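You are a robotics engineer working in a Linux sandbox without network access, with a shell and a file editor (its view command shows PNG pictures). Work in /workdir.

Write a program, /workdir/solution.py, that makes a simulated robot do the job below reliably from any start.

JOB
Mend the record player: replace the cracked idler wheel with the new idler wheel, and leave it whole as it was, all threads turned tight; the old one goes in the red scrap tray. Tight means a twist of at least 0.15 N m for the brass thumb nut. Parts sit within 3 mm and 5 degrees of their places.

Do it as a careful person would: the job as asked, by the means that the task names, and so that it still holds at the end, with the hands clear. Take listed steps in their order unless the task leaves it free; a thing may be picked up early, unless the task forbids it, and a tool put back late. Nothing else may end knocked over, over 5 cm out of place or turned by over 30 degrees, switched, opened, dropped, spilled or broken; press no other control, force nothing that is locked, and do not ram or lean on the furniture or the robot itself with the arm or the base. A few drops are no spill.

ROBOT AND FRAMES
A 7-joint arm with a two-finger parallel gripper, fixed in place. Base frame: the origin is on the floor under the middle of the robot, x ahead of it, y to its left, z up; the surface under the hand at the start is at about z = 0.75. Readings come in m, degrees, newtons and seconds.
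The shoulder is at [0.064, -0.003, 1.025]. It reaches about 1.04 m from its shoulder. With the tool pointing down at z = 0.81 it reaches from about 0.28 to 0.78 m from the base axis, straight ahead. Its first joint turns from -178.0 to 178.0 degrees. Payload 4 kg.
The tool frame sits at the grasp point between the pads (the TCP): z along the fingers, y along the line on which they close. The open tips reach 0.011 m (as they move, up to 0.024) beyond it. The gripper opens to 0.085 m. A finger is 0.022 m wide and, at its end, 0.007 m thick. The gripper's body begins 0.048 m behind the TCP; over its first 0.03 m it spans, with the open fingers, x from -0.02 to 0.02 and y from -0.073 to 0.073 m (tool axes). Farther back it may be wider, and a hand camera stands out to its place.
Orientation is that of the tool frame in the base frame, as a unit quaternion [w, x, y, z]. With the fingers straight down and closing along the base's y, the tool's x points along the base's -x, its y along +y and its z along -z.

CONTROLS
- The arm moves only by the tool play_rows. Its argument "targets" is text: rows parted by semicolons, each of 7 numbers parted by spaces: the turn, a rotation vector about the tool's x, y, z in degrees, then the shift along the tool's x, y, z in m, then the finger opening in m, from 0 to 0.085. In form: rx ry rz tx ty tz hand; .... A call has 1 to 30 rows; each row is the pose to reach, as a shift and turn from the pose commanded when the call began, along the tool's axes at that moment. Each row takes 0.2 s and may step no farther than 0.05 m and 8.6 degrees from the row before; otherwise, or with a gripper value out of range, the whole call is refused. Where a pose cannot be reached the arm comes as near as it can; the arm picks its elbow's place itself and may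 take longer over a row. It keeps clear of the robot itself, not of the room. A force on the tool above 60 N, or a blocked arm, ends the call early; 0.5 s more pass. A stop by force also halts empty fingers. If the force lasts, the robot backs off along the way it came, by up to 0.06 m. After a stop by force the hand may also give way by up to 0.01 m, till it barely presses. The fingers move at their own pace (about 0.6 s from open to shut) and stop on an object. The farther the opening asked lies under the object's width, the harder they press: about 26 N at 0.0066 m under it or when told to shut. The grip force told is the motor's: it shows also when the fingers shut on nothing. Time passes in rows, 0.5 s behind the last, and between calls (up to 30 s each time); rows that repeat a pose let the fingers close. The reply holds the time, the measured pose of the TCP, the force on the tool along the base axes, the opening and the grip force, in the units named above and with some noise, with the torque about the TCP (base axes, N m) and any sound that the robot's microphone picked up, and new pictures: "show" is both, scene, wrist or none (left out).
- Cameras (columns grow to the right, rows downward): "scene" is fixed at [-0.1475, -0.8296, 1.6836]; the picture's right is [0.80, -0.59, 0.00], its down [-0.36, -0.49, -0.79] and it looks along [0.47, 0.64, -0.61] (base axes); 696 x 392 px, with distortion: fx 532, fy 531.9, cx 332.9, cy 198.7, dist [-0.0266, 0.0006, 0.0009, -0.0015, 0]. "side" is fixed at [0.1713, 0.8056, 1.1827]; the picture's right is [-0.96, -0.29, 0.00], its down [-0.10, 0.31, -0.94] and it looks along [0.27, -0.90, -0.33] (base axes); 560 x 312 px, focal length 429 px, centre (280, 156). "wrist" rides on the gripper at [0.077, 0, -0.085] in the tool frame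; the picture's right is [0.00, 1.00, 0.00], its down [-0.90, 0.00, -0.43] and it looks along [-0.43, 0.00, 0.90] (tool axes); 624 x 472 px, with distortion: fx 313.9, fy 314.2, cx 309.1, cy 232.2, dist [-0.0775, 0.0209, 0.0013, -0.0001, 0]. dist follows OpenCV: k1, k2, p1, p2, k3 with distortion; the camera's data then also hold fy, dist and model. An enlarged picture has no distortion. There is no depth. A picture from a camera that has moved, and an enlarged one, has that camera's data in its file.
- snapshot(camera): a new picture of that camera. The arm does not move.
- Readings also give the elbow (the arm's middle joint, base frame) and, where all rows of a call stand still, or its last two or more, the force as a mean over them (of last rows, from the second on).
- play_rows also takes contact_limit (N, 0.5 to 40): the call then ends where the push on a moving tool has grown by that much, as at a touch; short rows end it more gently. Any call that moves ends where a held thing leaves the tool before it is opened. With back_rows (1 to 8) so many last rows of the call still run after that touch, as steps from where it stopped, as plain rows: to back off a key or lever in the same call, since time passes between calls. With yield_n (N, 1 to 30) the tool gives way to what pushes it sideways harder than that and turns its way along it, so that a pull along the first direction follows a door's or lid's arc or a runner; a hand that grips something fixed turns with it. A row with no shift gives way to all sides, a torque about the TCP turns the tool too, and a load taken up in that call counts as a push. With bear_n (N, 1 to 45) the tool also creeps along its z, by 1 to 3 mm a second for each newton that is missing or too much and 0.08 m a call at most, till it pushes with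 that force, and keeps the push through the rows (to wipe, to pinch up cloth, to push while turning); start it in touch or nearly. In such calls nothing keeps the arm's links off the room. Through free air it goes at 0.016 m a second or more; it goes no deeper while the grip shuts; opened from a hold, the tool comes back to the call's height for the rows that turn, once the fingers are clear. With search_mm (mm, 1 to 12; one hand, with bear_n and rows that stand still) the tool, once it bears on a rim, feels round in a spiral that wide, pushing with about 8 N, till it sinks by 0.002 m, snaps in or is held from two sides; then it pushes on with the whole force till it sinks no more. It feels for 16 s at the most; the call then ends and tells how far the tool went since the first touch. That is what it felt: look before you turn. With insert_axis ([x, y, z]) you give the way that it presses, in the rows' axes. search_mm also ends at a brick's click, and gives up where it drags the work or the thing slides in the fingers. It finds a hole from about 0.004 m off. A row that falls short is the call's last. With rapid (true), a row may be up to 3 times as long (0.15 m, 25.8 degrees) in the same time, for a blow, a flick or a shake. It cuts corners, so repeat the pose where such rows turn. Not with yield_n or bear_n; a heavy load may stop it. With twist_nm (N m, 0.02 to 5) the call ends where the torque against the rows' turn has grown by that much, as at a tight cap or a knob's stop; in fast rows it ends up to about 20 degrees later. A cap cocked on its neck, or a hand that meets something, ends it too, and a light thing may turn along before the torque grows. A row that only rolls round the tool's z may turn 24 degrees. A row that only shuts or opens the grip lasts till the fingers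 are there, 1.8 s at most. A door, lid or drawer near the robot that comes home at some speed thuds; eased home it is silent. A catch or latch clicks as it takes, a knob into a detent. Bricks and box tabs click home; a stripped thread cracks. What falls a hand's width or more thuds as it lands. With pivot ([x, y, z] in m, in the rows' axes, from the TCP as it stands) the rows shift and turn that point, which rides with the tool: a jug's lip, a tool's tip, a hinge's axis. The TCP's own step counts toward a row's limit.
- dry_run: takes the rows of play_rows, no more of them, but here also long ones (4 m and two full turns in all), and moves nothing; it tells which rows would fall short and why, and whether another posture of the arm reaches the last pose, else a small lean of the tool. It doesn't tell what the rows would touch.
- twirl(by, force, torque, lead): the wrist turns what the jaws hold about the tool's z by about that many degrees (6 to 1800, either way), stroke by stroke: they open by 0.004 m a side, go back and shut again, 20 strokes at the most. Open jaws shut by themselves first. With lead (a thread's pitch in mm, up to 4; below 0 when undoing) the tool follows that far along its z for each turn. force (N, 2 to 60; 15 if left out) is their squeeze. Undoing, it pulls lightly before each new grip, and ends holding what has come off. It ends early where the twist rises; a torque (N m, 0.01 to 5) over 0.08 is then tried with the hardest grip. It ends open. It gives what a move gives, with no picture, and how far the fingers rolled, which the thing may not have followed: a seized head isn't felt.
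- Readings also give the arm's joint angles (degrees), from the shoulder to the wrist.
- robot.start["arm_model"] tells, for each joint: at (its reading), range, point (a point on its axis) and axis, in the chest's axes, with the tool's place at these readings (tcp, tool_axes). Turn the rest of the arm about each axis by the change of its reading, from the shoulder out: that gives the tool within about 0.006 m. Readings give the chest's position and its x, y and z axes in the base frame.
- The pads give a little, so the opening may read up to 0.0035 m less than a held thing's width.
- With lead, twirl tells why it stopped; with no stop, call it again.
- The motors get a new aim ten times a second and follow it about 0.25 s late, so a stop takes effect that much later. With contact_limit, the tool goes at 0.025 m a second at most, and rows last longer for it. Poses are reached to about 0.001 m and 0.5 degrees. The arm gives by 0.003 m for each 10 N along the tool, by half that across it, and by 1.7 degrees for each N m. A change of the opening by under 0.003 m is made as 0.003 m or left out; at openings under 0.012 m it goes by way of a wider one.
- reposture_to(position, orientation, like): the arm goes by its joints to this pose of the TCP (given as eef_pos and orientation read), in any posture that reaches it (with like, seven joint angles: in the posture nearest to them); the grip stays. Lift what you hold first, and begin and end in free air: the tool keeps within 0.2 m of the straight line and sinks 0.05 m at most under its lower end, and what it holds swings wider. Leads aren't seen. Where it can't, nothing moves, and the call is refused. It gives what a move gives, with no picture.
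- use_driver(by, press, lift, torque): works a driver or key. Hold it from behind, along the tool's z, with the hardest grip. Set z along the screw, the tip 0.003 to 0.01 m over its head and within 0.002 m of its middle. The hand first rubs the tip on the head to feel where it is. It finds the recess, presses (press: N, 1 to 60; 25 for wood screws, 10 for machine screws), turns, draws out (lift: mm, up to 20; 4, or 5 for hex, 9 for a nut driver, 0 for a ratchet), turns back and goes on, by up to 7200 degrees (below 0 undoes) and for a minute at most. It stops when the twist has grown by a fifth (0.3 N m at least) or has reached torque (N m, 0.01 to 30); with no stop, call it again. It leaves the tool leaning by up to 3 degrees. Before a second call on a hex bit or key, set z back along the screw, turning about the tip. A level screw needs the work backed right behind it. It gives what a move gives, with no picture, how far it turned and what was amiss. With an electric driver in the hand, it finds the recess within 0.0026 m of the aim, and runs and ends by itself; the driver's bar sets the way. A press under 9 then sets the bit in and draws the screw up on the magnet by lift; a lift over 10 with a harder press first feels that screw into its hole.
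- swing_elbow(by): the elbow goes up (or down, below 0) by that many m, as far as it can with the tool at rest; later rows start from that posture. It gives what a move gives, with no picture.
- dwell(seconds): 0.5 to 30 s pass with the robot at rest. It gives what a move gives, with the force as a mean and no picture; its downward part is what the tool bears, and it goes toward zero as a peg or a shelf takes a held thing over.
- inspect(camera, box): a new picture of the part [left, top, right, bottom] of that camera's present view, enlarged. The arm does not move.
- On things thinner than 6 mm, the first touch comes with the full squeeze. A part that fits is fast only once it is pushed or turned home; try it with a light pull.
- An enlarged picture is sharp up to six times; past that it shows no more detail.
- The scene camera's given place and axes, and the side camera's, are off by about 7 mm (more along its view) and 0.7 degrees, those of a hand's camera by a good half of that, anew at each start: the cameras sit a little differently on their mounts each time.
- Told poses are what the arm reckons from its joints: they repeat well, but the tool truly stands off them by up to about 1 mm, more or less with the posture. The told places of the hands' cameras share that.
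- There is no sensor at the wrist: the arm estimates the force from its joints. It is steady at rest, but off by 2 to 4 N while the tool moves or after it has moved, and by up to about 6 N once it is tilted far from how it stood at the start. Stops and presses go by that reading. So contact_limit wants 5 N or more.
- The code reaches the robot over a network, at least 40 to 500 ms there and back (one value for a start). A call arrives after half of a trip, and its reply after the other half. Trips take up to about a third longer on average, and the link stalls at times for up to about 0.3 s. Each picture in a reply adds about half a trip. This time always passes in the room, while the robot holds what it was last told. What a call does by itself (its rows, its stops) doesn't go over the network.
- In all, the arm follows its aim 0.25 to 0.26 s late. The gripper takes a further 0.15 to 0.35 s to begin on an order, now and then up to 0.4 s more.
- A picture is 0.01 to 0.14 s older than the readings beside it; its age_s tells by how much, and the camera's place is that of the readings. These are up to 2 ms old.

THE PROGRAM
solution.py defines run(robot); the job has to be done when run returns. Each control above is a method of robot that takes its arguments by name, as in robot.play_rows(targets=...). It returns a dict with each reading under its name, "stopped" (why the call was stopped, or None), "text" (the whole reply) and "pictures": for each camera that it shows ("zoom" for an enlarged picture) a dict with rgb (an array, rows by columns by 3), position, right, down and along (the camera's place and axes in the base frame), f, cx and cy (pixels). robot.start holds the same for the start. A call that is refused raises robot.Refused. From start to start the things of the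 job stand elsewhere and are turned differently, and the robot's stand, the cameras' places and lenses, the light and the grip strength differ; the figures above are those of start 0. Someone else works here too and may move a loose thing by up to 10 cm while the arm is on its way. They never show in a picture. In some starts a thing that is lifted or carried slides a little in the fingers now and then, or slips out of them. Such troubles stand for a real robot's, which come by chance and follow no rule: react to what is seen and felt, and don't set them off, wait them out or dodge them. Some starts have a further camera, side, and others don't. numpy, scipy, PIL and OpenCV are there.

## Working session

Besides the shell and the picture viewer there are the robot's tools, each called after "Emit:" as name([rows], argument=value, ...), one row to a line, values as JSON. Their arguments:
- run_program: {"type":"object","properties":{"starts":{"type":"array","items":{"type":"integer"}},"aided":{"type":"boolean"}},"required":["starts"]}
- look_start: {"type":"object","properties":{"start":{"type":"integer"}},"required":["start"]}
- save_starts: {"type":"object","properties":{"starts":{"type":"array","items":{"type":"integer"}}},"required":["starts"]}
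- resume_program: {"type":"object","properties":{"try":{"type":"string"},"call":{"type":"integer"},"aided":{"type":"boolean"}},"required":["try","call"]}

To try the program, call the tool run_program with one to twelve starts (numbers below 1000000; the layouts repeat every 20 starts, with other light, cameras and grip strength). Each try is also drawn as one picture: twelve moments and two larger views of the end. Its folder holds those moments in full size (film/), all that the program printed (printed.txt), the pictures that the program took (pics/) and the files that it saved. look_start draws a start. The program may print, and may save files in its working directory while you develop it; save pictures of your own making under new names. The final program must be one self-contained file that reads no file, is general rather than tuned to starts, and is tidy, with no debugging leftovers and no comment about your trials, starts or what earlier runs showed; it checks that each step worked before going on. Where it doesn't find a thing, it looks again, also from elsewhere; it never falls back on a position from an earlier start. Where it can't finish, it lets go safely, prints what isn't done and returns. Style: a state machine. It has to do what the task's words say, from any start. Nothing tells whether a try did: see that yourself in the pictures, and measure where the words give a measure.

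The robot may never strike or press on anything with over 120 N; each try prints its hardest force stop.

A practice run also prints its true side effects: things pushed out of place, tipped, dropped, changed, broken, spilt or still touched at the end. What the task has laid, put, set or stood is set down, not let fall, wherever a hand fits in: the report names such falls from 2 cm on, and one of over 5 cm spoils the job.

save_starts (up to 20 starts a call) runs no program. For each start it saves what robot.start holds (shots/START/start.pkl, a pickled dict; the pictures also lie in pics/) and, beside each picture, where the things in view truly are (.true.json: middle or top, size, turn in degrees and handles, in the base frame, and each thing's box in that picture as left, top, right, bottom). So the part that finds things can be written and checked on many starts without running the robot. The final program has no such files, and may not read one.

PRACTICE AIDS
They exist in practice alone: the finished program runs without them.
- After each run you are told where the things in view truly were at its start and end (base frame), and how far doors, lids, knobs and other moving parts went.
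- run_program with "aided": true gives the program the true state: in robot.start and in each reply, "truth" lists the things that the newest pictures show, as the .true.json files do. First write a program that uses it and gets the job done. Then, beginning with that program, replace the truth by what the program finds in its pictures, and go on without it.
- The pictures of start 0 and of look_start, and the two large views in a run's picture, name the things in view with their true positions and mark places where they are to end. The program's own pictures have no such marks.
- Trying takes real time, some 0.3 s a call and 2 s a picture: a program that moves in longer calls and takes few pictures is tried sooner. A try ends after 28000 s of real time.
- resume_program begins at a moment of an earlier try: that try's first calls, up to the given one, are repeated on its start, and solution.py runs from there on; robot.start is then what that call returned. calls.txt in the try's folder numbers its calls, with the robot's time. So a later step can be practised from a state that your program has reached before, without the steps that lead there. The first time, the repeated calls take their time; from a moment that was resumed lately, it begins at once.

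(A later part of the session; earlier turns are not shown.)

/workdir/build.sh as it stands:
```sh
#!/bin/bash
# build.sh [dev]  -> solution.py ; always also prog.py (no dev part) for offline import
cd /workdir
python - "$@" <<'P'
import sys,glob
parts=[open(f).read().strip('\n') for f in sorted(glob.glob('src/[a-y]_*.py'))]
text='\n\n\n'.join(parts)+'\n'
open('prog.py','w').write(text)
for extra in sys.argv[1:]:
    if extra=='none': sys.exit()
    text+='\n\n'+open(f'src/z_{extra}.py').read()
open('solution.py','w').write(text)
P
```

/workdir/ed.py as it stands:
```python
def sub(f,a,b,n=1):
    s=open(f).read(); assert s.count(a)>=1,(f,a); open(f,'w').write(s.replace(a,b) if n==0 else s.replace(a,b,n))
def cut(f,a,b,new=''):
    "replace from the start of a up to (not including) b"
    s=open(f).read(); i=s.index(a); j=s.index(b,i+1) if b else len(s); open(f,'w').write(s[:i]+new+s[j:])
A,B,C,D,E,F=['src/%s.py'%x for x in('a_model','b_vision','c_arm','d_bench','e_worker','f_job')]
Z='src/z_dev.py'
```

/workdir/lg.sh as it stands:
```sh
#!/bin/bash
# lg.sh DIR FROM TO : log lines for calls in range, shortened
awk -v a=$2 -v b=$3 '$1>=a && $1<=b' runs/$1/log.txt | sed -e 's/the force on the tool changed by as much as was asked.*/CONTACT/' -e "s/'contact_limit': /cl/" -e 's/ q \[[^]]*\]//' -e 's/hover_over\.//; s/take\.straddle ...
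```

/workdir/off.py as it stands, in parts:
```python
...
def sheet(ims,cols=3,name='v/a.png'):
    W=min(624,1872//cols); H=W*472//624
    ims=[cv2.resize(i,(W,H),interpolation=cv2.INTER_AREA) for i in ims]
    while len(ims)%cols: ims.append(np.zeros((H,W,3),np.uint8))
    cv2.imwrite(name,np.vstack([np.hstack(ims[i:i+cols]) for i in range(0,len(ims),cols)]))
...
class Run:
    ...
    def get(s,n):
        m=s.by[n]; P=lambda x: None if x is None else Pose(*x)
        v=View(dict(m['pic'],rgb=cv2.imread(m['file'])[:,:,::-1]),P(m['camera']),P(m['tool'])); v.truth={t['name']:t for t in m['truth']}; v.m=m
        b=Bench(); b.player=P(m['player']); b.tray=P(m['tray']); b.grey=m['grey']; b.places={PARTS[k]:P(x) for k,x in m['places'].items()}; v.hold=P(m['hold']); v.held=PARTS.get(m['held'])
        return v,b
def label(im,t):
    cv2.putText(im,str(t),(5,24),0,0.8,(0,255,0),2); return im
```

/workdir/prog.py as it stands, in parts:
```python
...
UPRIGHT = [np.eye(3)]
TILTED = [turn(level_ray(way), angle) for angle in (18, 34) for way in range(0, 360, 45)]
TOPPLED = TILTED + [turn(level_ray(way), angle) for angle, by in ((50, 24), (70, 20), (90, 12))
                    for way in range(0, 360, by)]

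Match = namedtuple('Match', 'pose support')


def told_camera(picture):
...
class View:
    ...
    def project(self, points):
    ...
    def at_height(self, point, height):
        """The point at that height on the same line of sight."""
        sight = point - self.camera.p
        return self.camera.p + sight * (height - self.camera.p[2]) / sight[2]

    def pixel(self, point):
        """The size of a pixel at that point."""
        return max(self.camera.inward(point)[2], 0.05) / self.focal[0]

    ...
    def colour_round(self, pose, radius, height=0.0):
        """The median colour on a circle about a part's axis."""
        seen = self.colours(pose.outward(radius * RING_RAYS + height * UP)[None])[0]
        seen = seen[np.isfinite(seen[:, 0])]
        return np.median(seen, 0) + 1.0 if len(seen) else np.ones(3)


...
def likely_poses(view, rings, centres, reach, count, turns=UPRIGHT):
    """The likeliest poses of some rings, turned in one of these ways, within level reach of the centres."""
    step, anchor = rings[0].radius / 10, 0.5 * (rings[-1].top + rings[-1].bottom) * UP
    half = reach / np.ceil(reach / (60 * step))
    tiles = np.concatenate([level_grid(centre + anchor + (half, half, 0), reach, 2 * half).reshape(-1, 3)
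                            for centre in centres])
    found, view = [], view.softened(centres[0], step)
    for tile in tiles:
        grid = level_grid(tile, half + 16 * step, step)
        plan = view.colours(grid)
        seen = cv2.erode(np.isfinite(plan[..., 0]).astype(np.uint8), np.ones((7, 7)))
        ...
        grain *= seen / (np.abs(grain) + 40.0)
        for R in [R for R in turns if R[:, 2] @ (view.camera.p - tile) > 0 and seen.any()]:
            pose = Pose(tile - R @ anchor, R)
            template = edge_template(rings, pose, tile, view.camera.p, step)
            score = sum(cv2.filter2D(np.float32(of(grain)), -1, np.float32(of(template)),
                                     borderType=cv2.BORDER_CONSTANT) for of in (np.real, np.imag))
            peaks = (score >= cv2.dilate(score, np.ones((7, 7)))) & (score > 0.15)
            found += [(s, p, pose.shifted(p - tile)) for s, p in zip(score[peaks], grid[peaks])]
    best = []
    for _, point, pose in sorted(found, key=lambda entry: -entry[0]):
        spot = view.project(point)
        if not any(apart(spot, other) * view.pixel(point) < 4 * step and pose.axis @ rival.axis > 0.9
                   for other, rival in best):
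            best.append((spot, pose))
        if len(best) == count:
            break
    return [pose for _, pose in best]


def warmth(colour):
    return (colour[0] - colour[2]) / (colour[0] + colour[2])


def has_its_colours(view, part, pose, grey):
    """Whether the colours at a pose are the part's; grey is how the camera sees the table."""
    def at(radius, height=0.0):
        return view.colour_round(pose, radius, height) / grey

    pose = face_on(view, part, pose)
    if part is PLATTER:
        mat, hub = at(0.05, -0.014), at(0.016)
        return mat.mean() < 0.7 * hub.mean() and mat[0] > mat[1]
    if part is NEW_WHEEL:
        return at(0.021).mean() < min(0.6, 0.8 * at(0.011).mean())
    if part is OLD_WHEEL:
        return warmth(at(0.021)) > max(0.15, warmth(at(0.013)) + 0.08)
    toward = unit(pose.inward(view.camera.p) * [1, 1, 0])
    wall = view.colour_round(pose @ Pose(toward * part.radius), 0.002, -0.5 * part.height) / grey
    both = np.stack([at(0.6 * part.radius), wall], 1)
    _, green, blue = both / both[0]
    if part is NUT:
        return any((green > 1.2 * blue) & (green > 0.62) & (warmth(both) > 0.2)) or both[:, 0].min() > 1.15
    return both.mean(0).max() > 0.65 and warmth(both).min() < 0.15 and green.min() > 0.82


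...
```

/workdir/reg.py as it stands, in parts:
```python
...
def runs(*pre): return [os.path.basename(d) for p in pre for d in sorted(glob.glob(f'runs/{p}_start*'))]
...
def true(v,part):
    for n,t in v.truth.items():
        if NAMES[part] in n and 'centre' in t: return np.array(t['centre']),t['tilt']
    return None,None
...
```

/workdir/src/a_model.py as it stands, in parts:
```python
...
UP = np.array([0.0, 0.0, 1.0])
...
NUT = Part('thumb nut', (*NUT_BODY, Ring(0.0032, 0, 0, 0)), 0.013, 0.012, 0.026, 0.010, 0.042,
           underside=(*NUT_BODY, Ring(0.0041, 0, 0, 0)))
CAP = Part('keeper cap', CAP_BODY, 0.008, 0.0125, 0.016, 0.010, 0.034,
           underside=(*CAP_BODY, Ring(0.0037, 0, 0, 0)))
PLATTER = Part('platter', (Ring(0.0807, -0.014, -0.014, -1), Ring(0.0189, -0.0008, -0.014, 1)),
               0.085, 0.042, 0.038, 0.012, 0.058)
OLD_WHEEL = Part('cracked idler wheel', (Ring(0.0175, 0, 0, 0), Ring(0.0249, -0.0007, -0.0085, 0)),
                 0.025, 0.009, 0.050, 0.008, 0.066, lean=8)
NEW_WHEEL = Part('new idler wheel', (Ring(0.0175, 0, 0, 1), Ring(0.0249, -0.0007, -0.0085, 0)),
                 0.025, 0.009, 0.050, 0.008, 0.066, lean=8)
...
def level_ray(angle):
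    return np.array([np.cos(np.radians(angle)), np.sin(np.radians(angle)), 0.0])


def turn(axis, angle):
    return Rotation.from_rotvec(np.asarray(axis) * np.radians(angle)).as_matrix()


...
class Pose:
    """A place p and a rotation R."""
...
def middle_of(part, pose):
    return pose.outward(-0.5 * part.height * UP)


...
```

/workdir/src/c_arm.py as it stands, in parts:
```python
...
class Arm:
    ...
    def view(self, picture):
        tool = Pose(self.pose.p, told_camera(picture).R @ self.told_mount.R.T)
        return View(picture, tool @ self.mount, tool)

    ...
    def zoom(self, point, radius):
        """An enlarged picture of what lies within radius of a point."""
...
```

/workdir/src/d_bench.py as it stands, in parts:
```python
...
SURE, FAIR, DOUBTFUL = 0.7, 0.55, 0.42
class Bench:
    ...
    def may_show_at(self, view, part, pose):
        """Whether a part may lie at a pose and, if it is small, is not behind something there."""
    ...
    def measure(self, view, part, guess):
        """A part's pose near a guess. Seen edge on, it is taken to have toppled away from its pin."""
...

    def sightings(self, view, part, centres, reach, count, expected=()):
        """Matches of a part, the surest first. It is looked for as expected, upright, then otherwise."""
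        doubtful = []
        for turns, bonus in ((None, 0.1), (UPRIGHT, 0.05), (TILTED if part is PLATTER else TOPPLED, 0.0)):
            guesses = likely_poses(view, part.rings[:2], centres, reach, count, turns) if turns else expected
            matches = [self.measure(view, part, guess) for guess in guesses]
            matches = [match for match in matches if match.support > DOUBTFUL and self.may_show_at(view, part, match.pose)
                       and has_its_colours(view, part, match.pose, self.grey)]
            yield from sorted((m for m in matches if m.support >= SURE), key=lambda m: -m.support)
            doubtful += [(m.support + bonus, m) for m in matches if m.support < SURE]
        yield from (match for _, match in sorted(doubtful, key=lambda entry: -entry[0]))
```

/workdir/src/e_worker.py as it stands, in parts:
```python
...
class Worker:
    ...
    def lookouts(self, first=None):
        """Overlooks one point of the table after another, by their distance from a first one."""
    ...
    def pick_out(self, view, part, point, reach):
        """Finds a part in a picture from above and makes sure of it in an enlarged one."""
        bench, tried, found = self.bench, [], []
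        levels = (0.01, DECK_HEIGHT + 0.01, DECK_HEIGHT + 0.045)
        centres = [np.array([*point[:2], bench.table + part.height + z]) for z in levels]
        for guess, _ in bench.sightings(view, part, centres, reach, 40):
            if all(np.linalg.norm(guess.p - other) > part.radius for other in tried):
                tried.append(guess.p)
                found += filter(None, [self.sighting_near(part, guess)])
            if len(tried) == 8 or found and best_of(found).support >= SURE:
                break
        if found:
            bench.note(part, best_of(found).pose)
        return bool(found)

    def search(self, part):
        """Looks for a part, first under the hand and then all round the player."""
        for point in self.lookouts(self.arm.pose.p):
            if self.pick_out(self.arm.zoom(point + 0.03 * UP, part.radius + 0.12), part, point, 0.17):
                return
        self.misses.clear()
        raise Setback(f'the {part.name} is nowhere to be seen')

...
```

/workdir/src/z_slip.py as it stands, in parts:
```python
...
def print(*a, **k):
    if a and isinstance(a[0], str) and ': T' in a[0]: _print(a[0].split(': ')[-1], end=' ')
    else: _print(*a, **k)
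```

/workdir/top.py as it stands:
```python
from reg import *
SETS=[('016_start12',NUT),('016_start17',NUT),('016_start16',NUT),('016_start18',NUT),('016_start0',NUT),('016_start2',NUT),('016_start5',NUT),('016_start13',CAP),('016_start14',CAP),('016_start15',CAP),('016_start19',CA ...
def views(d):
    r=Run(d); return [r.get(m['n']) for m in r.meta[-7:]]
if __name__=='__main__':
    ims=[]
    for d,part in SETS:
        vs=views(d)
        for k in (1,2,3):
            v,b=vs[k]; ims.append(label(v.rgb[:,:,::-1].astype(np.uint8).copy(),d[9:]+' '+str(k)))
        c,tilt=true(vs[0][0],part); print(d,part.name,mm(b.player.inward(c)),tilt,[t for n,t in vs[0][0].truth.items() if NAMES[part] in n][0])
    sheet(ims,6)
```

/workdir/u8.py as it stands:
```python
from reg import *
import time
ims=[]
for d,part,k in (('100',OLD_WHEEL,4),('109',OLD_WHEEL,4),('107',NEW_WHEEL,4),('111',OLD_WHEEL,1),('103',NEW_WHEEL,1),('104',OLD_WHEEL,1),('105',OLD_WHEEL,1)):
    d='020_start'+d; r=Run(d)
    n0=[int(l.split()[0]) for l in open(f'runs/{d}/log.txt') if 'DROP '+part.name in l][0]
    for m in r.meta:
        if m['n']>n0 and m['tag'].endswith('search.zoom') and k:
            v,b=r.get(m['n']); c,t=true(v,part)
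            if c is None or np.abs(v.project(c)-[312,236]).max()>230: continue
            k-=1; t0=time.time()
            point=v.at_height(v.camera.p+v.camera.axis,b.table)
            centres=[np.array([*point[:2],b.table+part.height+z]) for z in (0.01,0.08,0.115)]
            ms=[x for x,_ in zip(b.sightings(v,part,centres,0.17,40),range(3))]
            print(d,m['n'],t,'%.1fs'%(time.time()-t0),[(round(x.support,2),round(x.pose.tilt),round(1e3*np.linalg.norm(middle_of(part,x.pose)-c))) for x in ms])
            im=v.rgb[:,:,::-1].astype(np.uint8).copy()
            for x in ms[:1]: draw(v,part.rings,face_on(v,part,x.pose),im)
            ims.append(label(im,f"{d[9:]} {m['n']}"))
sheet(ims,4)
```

View /workdir/v/a.png

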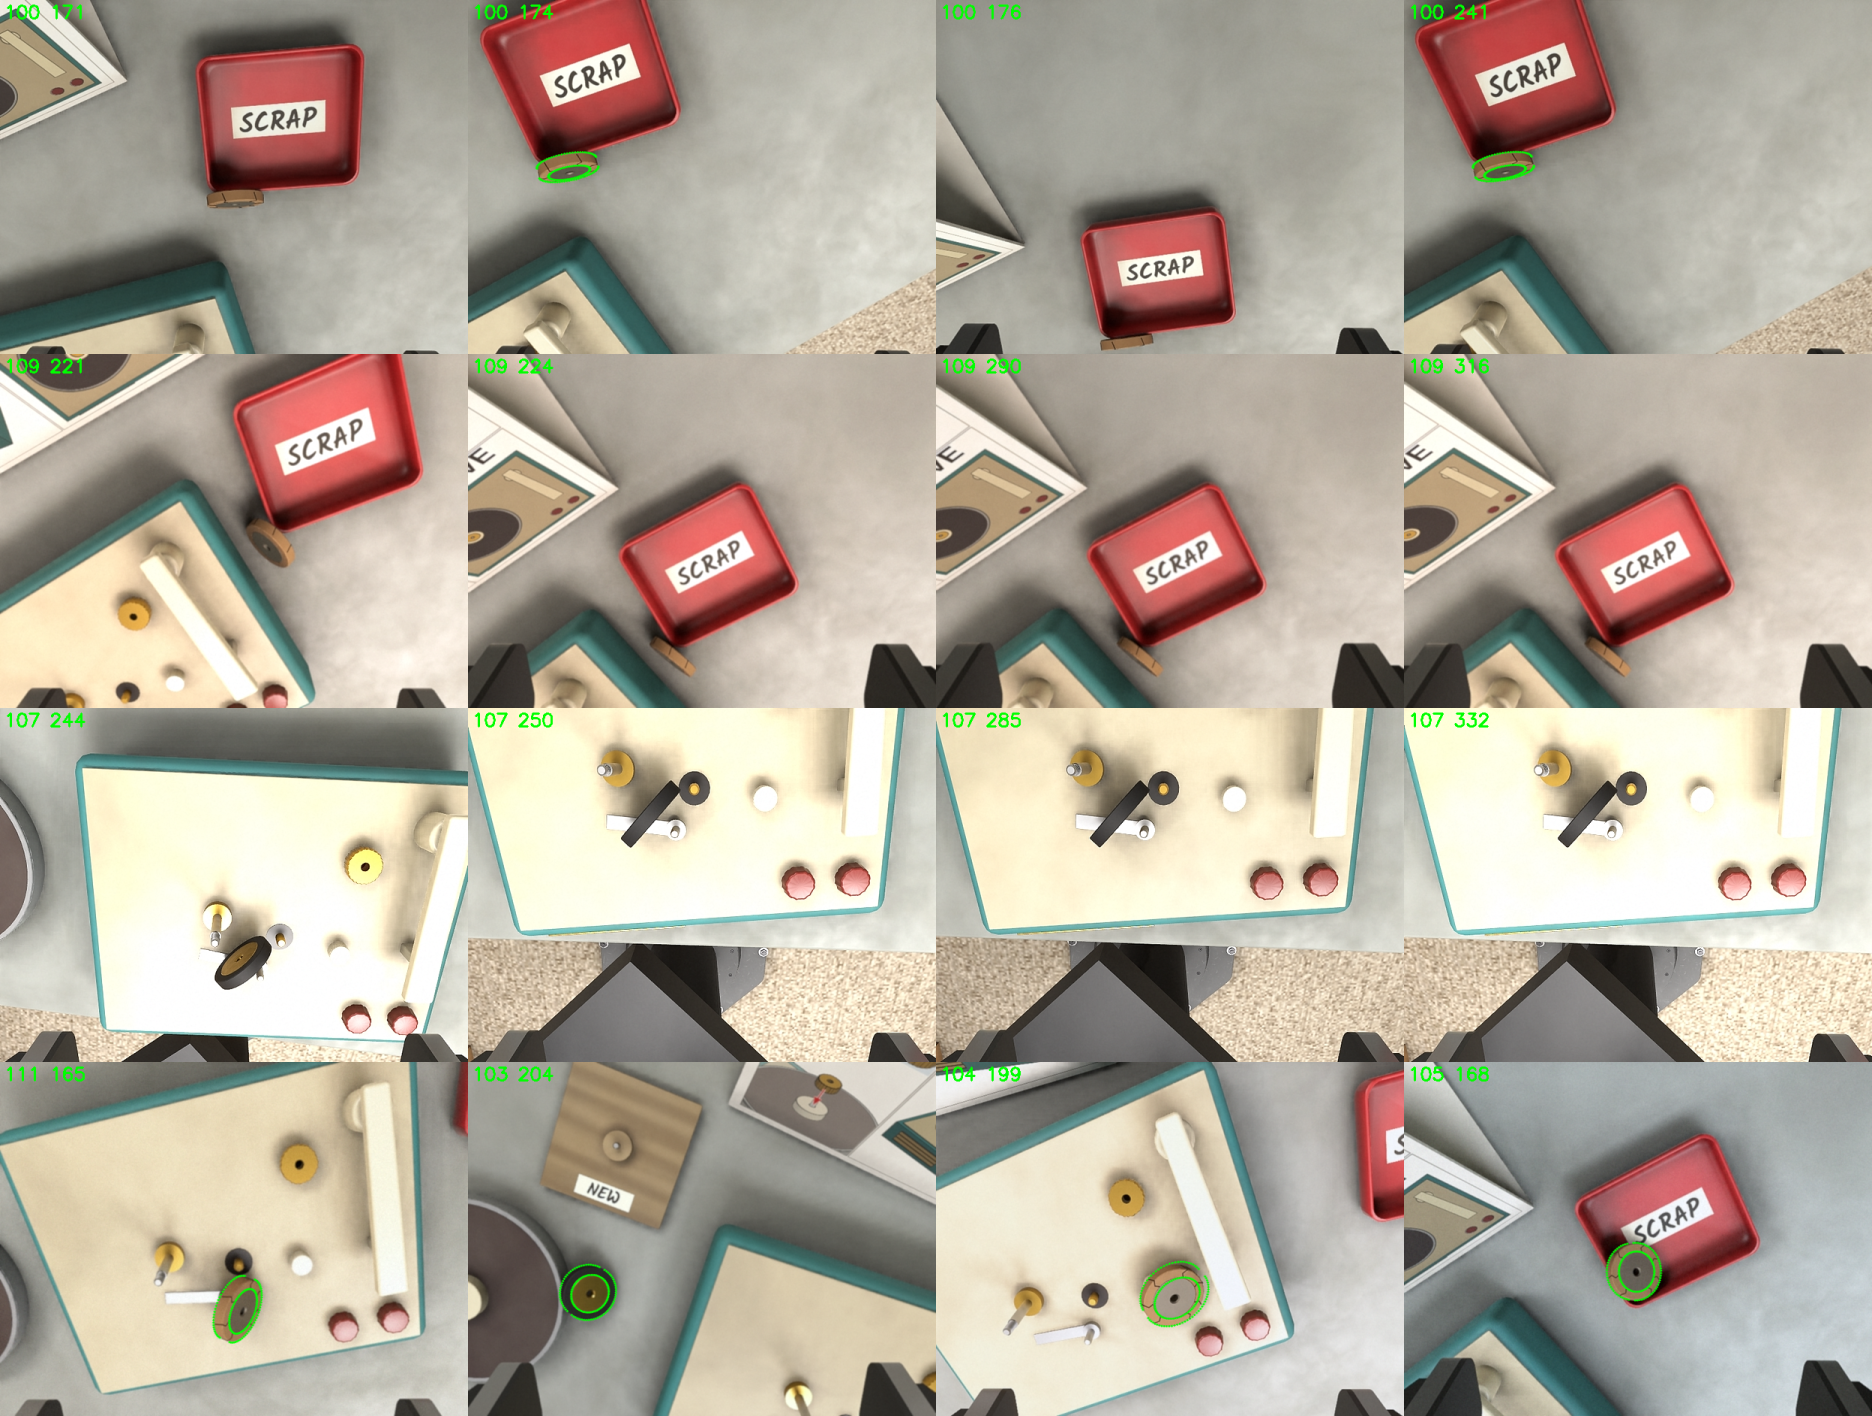

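```bash
cd /workdir; cat > u9.py <<'E'
from reg import *
import time
CASES=(('100',OLD_WHEEL,(171,174,176)),('109',OLD_WHEEL,(221,224)),('107',NEW_WHEEL,(244,250)),('104',OLD_WHEEL,(199,)))
if __name__=='__main__':
  for d,part,ns in CASES:
    r=Run('020_start'+d)
    for n in ns:
        v,b=r.get(n); c,t=true(v,part)
        point=v.at_height(v.camera.p+v.camera.axis,b.table)
        centres=[np.array([*point[:2],b.table+part.height+z]) for z in (0.01,0.08,0.115)]
        gs=likely_poses(v,part.rings[:2],centres,0.17,400,TOPPLED); out=[]
        for k,g in enumerate(gs):
            if np.linalg.norm(v.project(middle_of(part,g))-v.project(c))*v.pixel(c)<0.005:
                m=b.measure(v,part,g); out.append((k,round(g.tilt),round(float(m.support),2),round(m.pose.tilt),round(1e3*np.linalg.norm(middle_of(part,m.pose)-c)),bool(b.may_show_at(v,part,m.pose)),bool(has_its_colours(v,part,m.pose,b.grey))))
        print(d,n,t,out[:4])
E
python u9.py
```

```text
100 171 63 [(48, 90, 0.35, 91, 2, True, False), (77, 70, 0.32, 69, 6, True, True)]
100 174 63 [(19, 50, 0.72, 63, 2, True, True), (20, 90, 0.51, 84, 7, True, False)]
100 176 63 [(289, 50, 0.37, 47, 11, True, False)]
109 221 119 [(96, 90, 0.55, 92, 12, True, True), (135, 70, 0.45, 74, 5, True, False), (157, 70, 0.52, 62, 40, True, False)]
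109 224 119 [(162, 50, 0.29, 49, 4, True, False)]
107 244 90 [(4, 70, 0.42, 66, 8, True, False), (11, 70, 0.51, 82, 82, False, True), (47, 50, 0.4, 55, 91, False, False), (333, 50, 0.2, 52, 89, False, False)]
107 250 90 [(50, 90, 0.54, 86, 81, False, False), (126, 70, 0.31, 73, 13, True, False)]
104 199 23 [(1, 34, 0.54, 28, 25, True, True), (2, 18, 0.45, 22, 40, True, True), (8, 34, 0.5, 22, 20, True, True), (10, 50, 0.43, 39, 26, True, True)]
```

```bash
cd /workdir; python - <<'E'
from ed import *
sub(B,'''                    for way in range(0, 360, by)]
''','''                    for way in range(0, 360, by)]
FINELY_TOPPLED = [turn(level_ray(way), angle) for angle in range(12, 112, 11)
                  for way in np.linspace(0, 360, int(34 * np.sin(np.radians(angle))), endpoint=False)]
TURNS = {PLATTER: TILTED, NUT: TOPPLED, CAP: TOPPLED, OLD_WHEEL: FINELY_TOPPLED, NEW_WHEEL: FINELY_TOPPLED}
''')
sub(B,"step, anchor = rings[0].radius / 10, 0.5 * (rings[-1].top + rings[-1].bottom) * UP","""step = max(ring.radius for ring in rings) / 10
    anchor = 0.5 * (rings[-1].top + rings[-1].bottom) * UP""")
sub(D,"(TILTED if part is PLATTER else TOPPLED, 0.0)","(TURNS[part], 0.0)")
E
./build.sh none; sed -i 's/400,TOPPLED/400,TURNS[part]/' u9.py; time python u9.py
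```

```text
100 171 63 [(66, 67, 0.86, 63, 2, True, False)]
100 174 63 [(31, 56, 0.74, 63, 2, True, True), (39, 100, 0.51, 96, 11, True, False), (322, 78, 0.26, 78, 10, True, True), (377, 34, 0.31, 37, 10, True, False)]
100 176 63 []
109 221 119 [(129, 67, 0.83, 61, 1, True, True), (166, 89, 0.53, 92, 12, True, True), (353, 56, 0.35, 61, 5, True, False)]
109 224 119 [(180, 56, 0.95, 60, 3, True, False), (293, 111, 0.73, 68, 4, True, False)]
107 244 90 [(10, 78, 0.97, 89, 2, True, True), (31, 67, 0.56, 65, 3, True, False), (88, 100, 0.26, 79, 86, False, True), (138, 56, 0.18, 55, 87, False, False)]
107 250 90 [(78, 78, 0.27, 80, 4, True, False), (95, 89, 0.47, 88, 82, False, False)]
104 199 23 [(12, 12, 0.51, 25, 27, True, True), (18, 34, 0.37, 29, 25, True, True), (19, 23, 0.38, 21, 43, True, True), (23, 23, 0.46, 24, 48, True, True)]
real	0m55.566s
user	1m36.602s
sys	0m0.143s
```

```bash
cd /workdir; python - <<'E'
from ed import *
cut(B,"    best = []\n    for _, point, pose in sorted(found","def warmth",'''    best, spots, axes = [], np.empty((0, 2)), np.empty((0, 3))
    for _, point, pose in sorted(found, key=lambda entry: -entry[0]):
        spot = view.project(point)
        near = np.linalg.norm(spots - spot, axis=1) * view.pixel(point) < 4 * step
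        if not np.any(near & (axes @ pose.axis > 0.9)):
            best, spots, axes = best + [pose], np.vstack([spots, spot]), np.vstack([axes, pose.axis])
        if len(best) == count:
            break
    return best


''')
cut(D,'    def sightings(',None,'''    def sightings(self, view, part, centres, reach, count, expected=()):
        """Matches of a part, the surest first. It is looked for as expected, upright, then otherwise."""
        def coloured(pose):
            return has_its_colours(view, part, pose, self.grey)

        doubtful = []
        for turns, bonus in ((None, 0.1), (UPRIGHT, 0.05), (TURNS[part], 0.0)):
            guesses = likely_poses(view, part.rings[:2], centres, reach, 8 * count, turns) if turns else expected
            guesses = guesses[:count] + [guess for guess in guesses[count:] if coloured(guess)][:count // 2]
            matches = [self.measure(view, part, guess) for guess in guesses]
            matches = [match for match in matches if match.support > DOUBTFUL and coloured(match.pose)
                       and self.may_show_at(view, part, match.pose)]
            yield from sorted((m for m in matches if m.support >= SURE), key=lambda m: -m.support)
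            doubtful += [(m.support + bonus, m) for m in matches if m.support < SURE]
        yield from (match for _, match in sorted(doubtful, key=lambda entry: -entry[0]))
''')
sub(D,"count, expected=()):","count, expected=None):")
sub(D,"if turns else expected\n","if turns else expected or []\n")
E
./build.sh none; python u8.py | sed 's/np.float64//g'
```

```text
020_start100 171 63 7.1s []
020_start100 174 63 7.0s [((0.74), 63, 2)]
020_start100 176 63 6.4s []
020_start100 241 63 6.5s [((0.7), 63, 1)]
020_start109 221 119 9.5s [((0.53), 92, 12)]
020_start109 224 119 10.1s [((0.47), 79, 27)]
020_start109 290 119 8.1s []
020_start109 316 119 9.5s [((0.5), 77, 27)]
020_start107 244 90 9.9s [((0.97), 89, 2)]
020_start107 250 90 9.7s []
020_start107 285 90 7.8s []
020_start107 332 90 8.1s []
020_start111 165 53 7.7s [((0.87), 54, 1), ((0.6), 68, 12)]
020_start103 204 36 8.0s [((0.97), 33, 3), ((0.97), 33, 3), ((0.96), 34, 3)]
020_start104 199 23 7.9s [((0.51), 25, 27), ((0.46), 24, 48), ((0.42), 44, 36)]
020_start105 168 35 10.3s [((0.77), 34, 4), ((0.81), 34, 5), ((0.66), 32, 7)]
```

```bash
cd /workdir; cat > u10.py <<'E'
from reg import *
np.set_printoptions(precision=2,suppress=True)
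rows=[]
for d in runs('014','019','020'):
    r=Run(d)
    for m in r.meta:
        if m['tag'].startswith('scrap') and m['tag'].endswith('look_at.zoom'):
            v,b=r.get(m['n']); c,t=true(v,OLD_WHEEL)
            if c is None or t>3: continue
            p=Pose(c+0.0045*UP); a,h=(v.colour_round(p,x)/b.grey for x in (0.021,0.013)); rows.append([a[1]/a[0],a[2]/a[0],a.mean(),warmth(a),warmth(h)])
print(np.percentile(rows,[0,5,50,95,100],axis=0).T)
r=Run('020_start104'); ims=[]
for m in r.meta:
    if 199<=m['n']<=206:
        v,b=r.get(m['n']); c,t=true(v,OLD_WHEEL); im=v.rgb[:,:,::-1].astype(np.uint8).copy(); cv2.circle(im,tuple(v.project(c).astype(int).tolist()),3,(0,0,255),-1); ims.append(label(im,f"{m['n']} {t}"))
sheet(ims[:3],3)
E
python u10.py; ./lg.sh 020_start104 199 245 150 | grep -E "LOOK|PICK|HOLD|SETB"
```

```text
[[0.75 0.75 0.77 0.78 0.78]
 [0.55 0.55 0.57 0.59 0.59]
 [0.64 0.64 0.74 0.84 0.87]
 [0.26 0.26 0.27 0.29 0.29]
 [0.05 0.05 0.07 0.09 0.09]]
200  475.5   PICK cracked idler wheel True [(0.58, 29)] [522.8 270.8 877.6] 29 | true [506.0 264.0 834.0] 23
203  483.1   LOOK cracked idler wheel False [(0.43, 28)] | err [16.8 6.8 43.6] tilt 23
206  488.0   LOOK cracked idler wheel False [None] | err [5.2 1.2 37.8] tilt 23
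210  492.3   PICK cracked idler wheel True [(0.94, 22)] [504.9 263.7 832.7] 22 | true [506.0 264.0 834.0] 23
213  500.6   LOOK cracked idler wheel True [(0.92, 22)] moved [0.5 0.9 -0.2] tilt 22.5 pin None | err [-0.7 0.6 -1.5] tilt 23
222  514.0   HOLD cracked idler wheel slid(tool) [0.0 -0.3 0.7] tilt 2.1 | err(tool) [-1.4 -1.1 1.4] tilt 3
227  521.4   LOOK cracked idler wheel True [(0.89, 4)] moved [-0.2 0.7 -0.9] tilt 3.7 pin None | err [-0.8 0.6 -0.9] tilt 0
234  535.4   LOOK new idler wheel False [(0.98, 30)] | err [5.8 -3.6 -5.6] tilt 31
237  539.2   LOOK new idler wheel True [(0.99, 31)] moved [0.6 -0.4 0.6] tilt 30.6 pin None | err [-0.6 -0.9 -1.8] tilt 31
241  544.4 SETBACK the fingers met something beside the new idler wheel
245  549.5   LOOK new idler wheel True [(0.96, 31)] moved [0.8 0.8 -0.1] tilt 31.1 pin None | err [0.1 -0.4 -1.8] tilt 31
```

View /workdir/v/a.png

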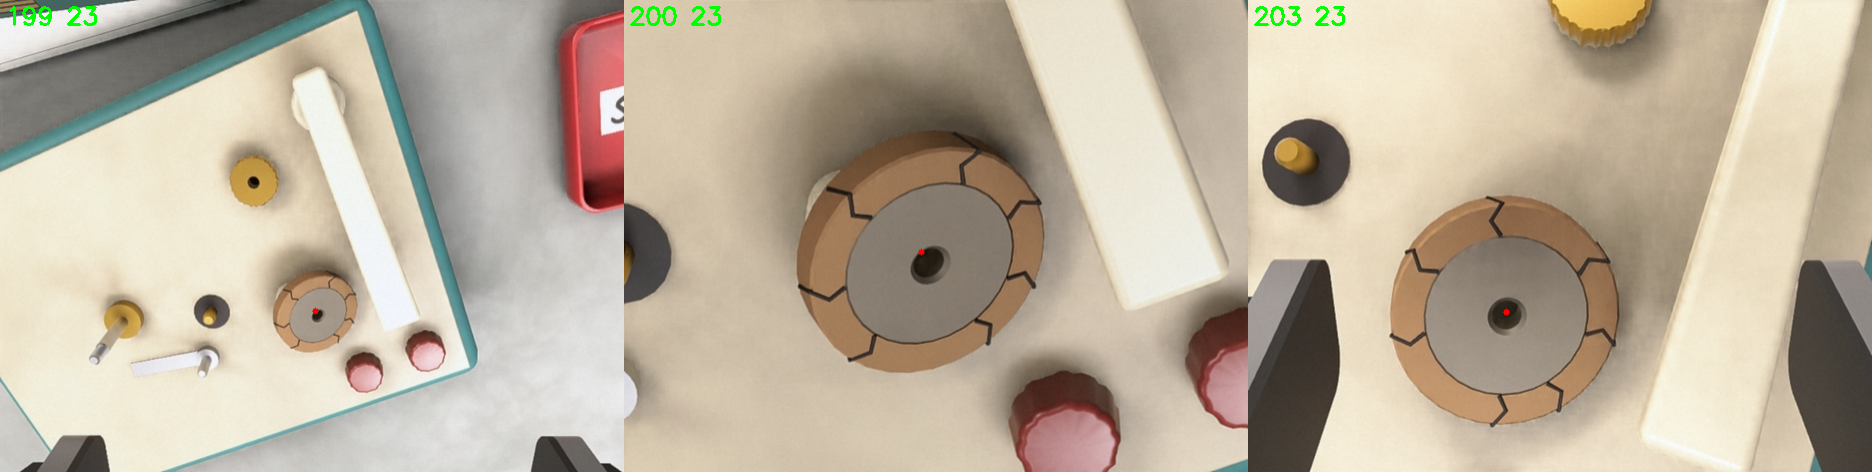

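```bash
cd /workdir; python - <<'E'
from ed import *
cut(B,"    best, spots, axes = [], np.empty","def warmth",'''    best, points, axes = [], np.empty((0, 3)), np.empty((0, 3))
    for _, point, pose in sorted(found, key=lambda entry: -entry[0]):
        if not np.any((np.linalg.norm(points - point, axis=1) < 4 * step) & (axes @ pose.axis > 0.9)):
            best, points, axes = best + [pose], np.vstack([points, point]), np.vstack([axes, pose.axis])
        if len(best) == count:
            break
    return best


''')
sub(B,"""        return warmth(at(0.021)) > max(0.15, warmth(at(0.013)) + 0.08)
""","""        tyre = at(0.021)
        return warmth(tyre) > max(0.15, warmth(at(0.013)) + 0.08) and tyre[1] > 0.6 * tyre[0]
""")
sub(D,"8 * count, turns","16 * count, turns")
sub(D,"[:count // 2]","[:count]")
sub(D,"guesses[:count] + [guess for guess in guesses[count:]","guesses[:count] + [guess for guess in guesses[count:]")
E
./build.sh none; cat q5.py | head -30; (python u8.py | sed 's/np.float64//g') 
```

```text
# regression of the far search: rank of the true spot among the sightings
from top import *
import time
def test(d,n,v,b,part,point,reach,c,tilt):
    t=time.time(); tried=[]; b.places.pop(part,None)
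    centres=[np.array([*point[:2],b.table+part.height+z]) for z in (0.01,0.08,0.115)]; out=None
    for g,s in b.sightings(v,part,centres,reach,40):
        if all(np.linalg.norm(g.p-o)>part.radius for o,_ in tried):
            tried.append((g.p,s))
            if np.linalg.norm(np.cross(middle_of(part,g)-c,unit(c-v.camera.p)))<max(0.006,0.3*part.radius): out=(len(tried),'%.2f'%s,round(g.tilt),mm(middle_of(part,g)-c)); break
        if len(tried)==8: break
    if out is None or out[0]>1 or tilt>5 or max(np.abs(out[3]))>8: print(d,n,part.name,'tilt',tilt,out,'%.1fs'%(time.time()-t),[('%.2f'%s,np.round(b.player.inward(p)*1000).astype(int).tolist()) for p,s in tried[:-1]][:4])
    return out is not None
ok=collections.Counter()
for d in runs('014','016'):
    r=Run(d)
    for l in open(f'runs/{d}/log.txt'):
        m=re.match(r'\s*(\d+) +\S+ +PICK (thumb nut|keeper cap|platter|cracked idler wheel|new idler wheel)',l)
        if not m: continue
        part=PARTS[m.group(2)]; n=max(k for k,x in r.by.items() if k<=int(m.group(1)) and not x['tag'].endswith('pick_out.zoom.view') and 'pick_out' not in x['tag'])
        v,b=r.get(n); c,tilt=true(v,part)
        if c is None or part.underside and len(sys.argv)>1: continue
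        u=v.project(c)
        if not(30<u[0]<594 and 30<u[1]<442): continue
        survey=v.m['tag'].startswith('survey'); point=v.at_height(v.camera.p+v.camera.axis,0.78)
        if np.abs(point-c)[:2].max()>(0.25 if survey else 0.17): continue
        ok[part.name,test(d,n,v,b,part,point,0.25 if survey else 0.17,c,tilt)]+=1
print(ok)
for d,part in SETS if len(sys.argv)<2 else []:
    vs=views(d); c,tilt=true(vs[0][0],part); v,b=vs[1]; test(d,0,v,b,part,v.at_height(v.camera.p+v.camera.axis,0.78),0.17,c,tilt)
020_start100 171 63 8.2s []
020_start100 174 63 7.5s [((0.74), 63, 2), ((0.48), 67, 60)]
020_start100 176 63 7.4s []
020_start100 241 63 9.6s [((0.7), 63, 1)]
020_start109 221 119 8.5s [((0.53), 92, 12)]
020_start109 224 119 9.0s []
020_start109 290 119 11.5s []
020_start109 316 119 11.6s []
020_start107 244 90 8.7s [((0.97), 89, 2), ((0.49), 88, 15)]
020_start107 250 90 7.7s []
020_start107 285 90 10.6s []
020_start107 332 90 6.7s []
020_start111 165 53 10.6s [((0.87), 54, 1), ((0.6), 68, 12), ((0.49), 74, 13)]
020_start103 204 36 11.1s [((0.97), 33, 3), ((0.97), 33, 3), ((0.96), 34, 3)]
020_start104 199 23 11.4s [((0.84), 23, 3), ((0.81), 23, 2), ((0.81), 23, 3)]
020_start105 168 35 8.7s [((0.77), 34, 4), ((0.81), 34, 5), ((0.56), 24, 9)]
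```

```bash
cd /workdir; python - <<'E'
from ed import *
cut(D,'    def sightings(',None,'''    def sightings(self, view, part, centres, reach, count, expected=()):
        """Matches of a part, the surest first. It is looked for as expected, upright, then otherwise."""
        doubtful = []
        for turns, bonus in (([], 0.1), (UPRIGHT, 0.05), (TURNS[part], 0.0)):
            many = count * (1 + len(turns) // 20)
            guesses = likely_poses(view, part.rings[:2], centres, reach, many, turns) if turns else expected
            matches = [self.measure(view, part, guess) for guess in guesses]
            matches = [m for m in matches if m.support > DOUBTFUL and self.may_show_at(view, part, m.pose)
                       and has_its_colours(view, part, m.pose, self.grey)]
            yield from sorted((m for m in matches if m.support >= SURE), key=lambda m: -m.support)
            doubtful += [(m.support + bonus, m) for m in matches if m.support < SURE]
        yield from (match for _, match in sorted(doubtful, key=lambda entry: -entry[0]))
''')
sub(E,"centres, reach, 40)","centres, reach, 60)")
sub(E,'''        for point in self.lookouts(self.arm.pose.p):
            if self.pick_out(self.arm.zoom(point + 0.03 * UP, part.radius + 0.12), part, point, 0.17):
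''','''        reach = 0.10 + 4 * part.radius
        for point in self.lookouts(self.arm.pose.p):
            if self.pick_out(self.arm.zoom(point + 0.03 * UP, reach), part, point, reach + 0.03):
''')
E
./build.sh none; sed -i 's/,40)/,60)/' u8.py q5.py; nproc; (OMP_NUM_THREADS=1 python u8.py | sed 's/np.float64//g' > u8.out) & (OMP_NUM_THREADS=1 timeout 560 python q5.py > q5.out) & (OMP_NUM_THREADS=1 python q4.py 014 019 > q4.out) & (OMP_NUM_THREADS=1 python q6.py > q6.out) ; wait; cat u8.out; cut -c1-170 q5.out; cut -c1-150 q4.out; cut -c1-170 q6.out | tail -12
```

```text
2
020_start100 171 63 30.4s []
020_start100 174 63 29.6s [((0.74), 63, 2), ((0.48), 67, 60)]
020_start100 176 63 24.4s []
020_start100 241 63 20.7s [((0.7), 63, 1)]
020_start109 221 119 21.1s [((0.83), 61, 1), ((0.53), 92, 12)]
020_start109 224 119 22.0s [((0.45), 89, 130)]
020_start109 290 119 21.5s []
020_start109 316 119 21.6s []
020_start107 244 90 19.0s [((0.97), 89, 2), ((0.49), 88, 15)]
020_start107 250 90 21.0s [((0.45), 83, 43)]
020_start107 285 90 20.8s []
020_start107 332 90 18.7s []
020_start111 165 53 19.0s [((0.87), 54, 1), ((0.6), 68, 12), ((0.49), 74, 13)]
020_start103 204 36 23.8s [((0.97), 33, 3), ((0.97), 33, 3), ((0.96), 34, 3)]
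020_start104 199 23 22.0s [((0.84), 23, 3), ((0.81), 23, 2), ((0.81), 23, 3)]
020_start105 168 35 24.7s [((0.77), 34, 4), ((0.81), 34, 5), ((0.56), 24, 9)]
014_start4 82 platter NONE 33   LOOK platter True [0.93, 0.93, 0.07, 0.08] moved [0.1 -0.5 -0.3] tilt 33.4 pin None | err [-8.7 6.2 -3.7] tilt 33
014_start5 122 new idler wheel 0.98 [-1.0, -1.8, -0.9] 0 0    LOOK new idler wheel True [0.99, 0.99, 0.15] moved [0.5 -0.7 -0.2] tilt 0.1 pin None | e
thumb nut 222 support [0.81 0.85 0.89] mean [-0.14 -0.14 -0.51  0.    0.1 ] sd [0.56 0.49 0.41 0.   0.03]
platter 97 support [0.83 0.89 0.91] mean [-0.02 -0.12 -0.44  0.11  0.04] sd [0.54 0.52 0.36 0.05 0.01]
keeper cap 98 support [0.7  0.74 0.9 ] mean [-0.08 -0.3  -0.34  0.    0.22] sd [0.49 0.47 0.33 0.   0.8 ]
cracked idler wheel 50 support [0.81 0.84 0.9 ] mean [-0.11 -0.17 -0.6   0.74  0.12] sd [0.55 0.57 0.48 0.85 0.58]
new idler wheel 58 support [0.96 0.98 0.99] mean [-0.14 -0.17 -0.59  0.17  0.04] sd [0.4  0.51 0.37 0.23 0.01]Traceback (most recent call last):
  File "/workdir/q6.py", line 12, in <module>
    try: w.check_hold()
         ~~~~~~~~~~~~^^
  File "/workdir/prog.py", line 1182, in check_hold
    if free.support < 0.35 or not arm.grips(part):
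                                  ^^^^^^^^^
AttributeError: 'A' object has no attribute 'grips'
```

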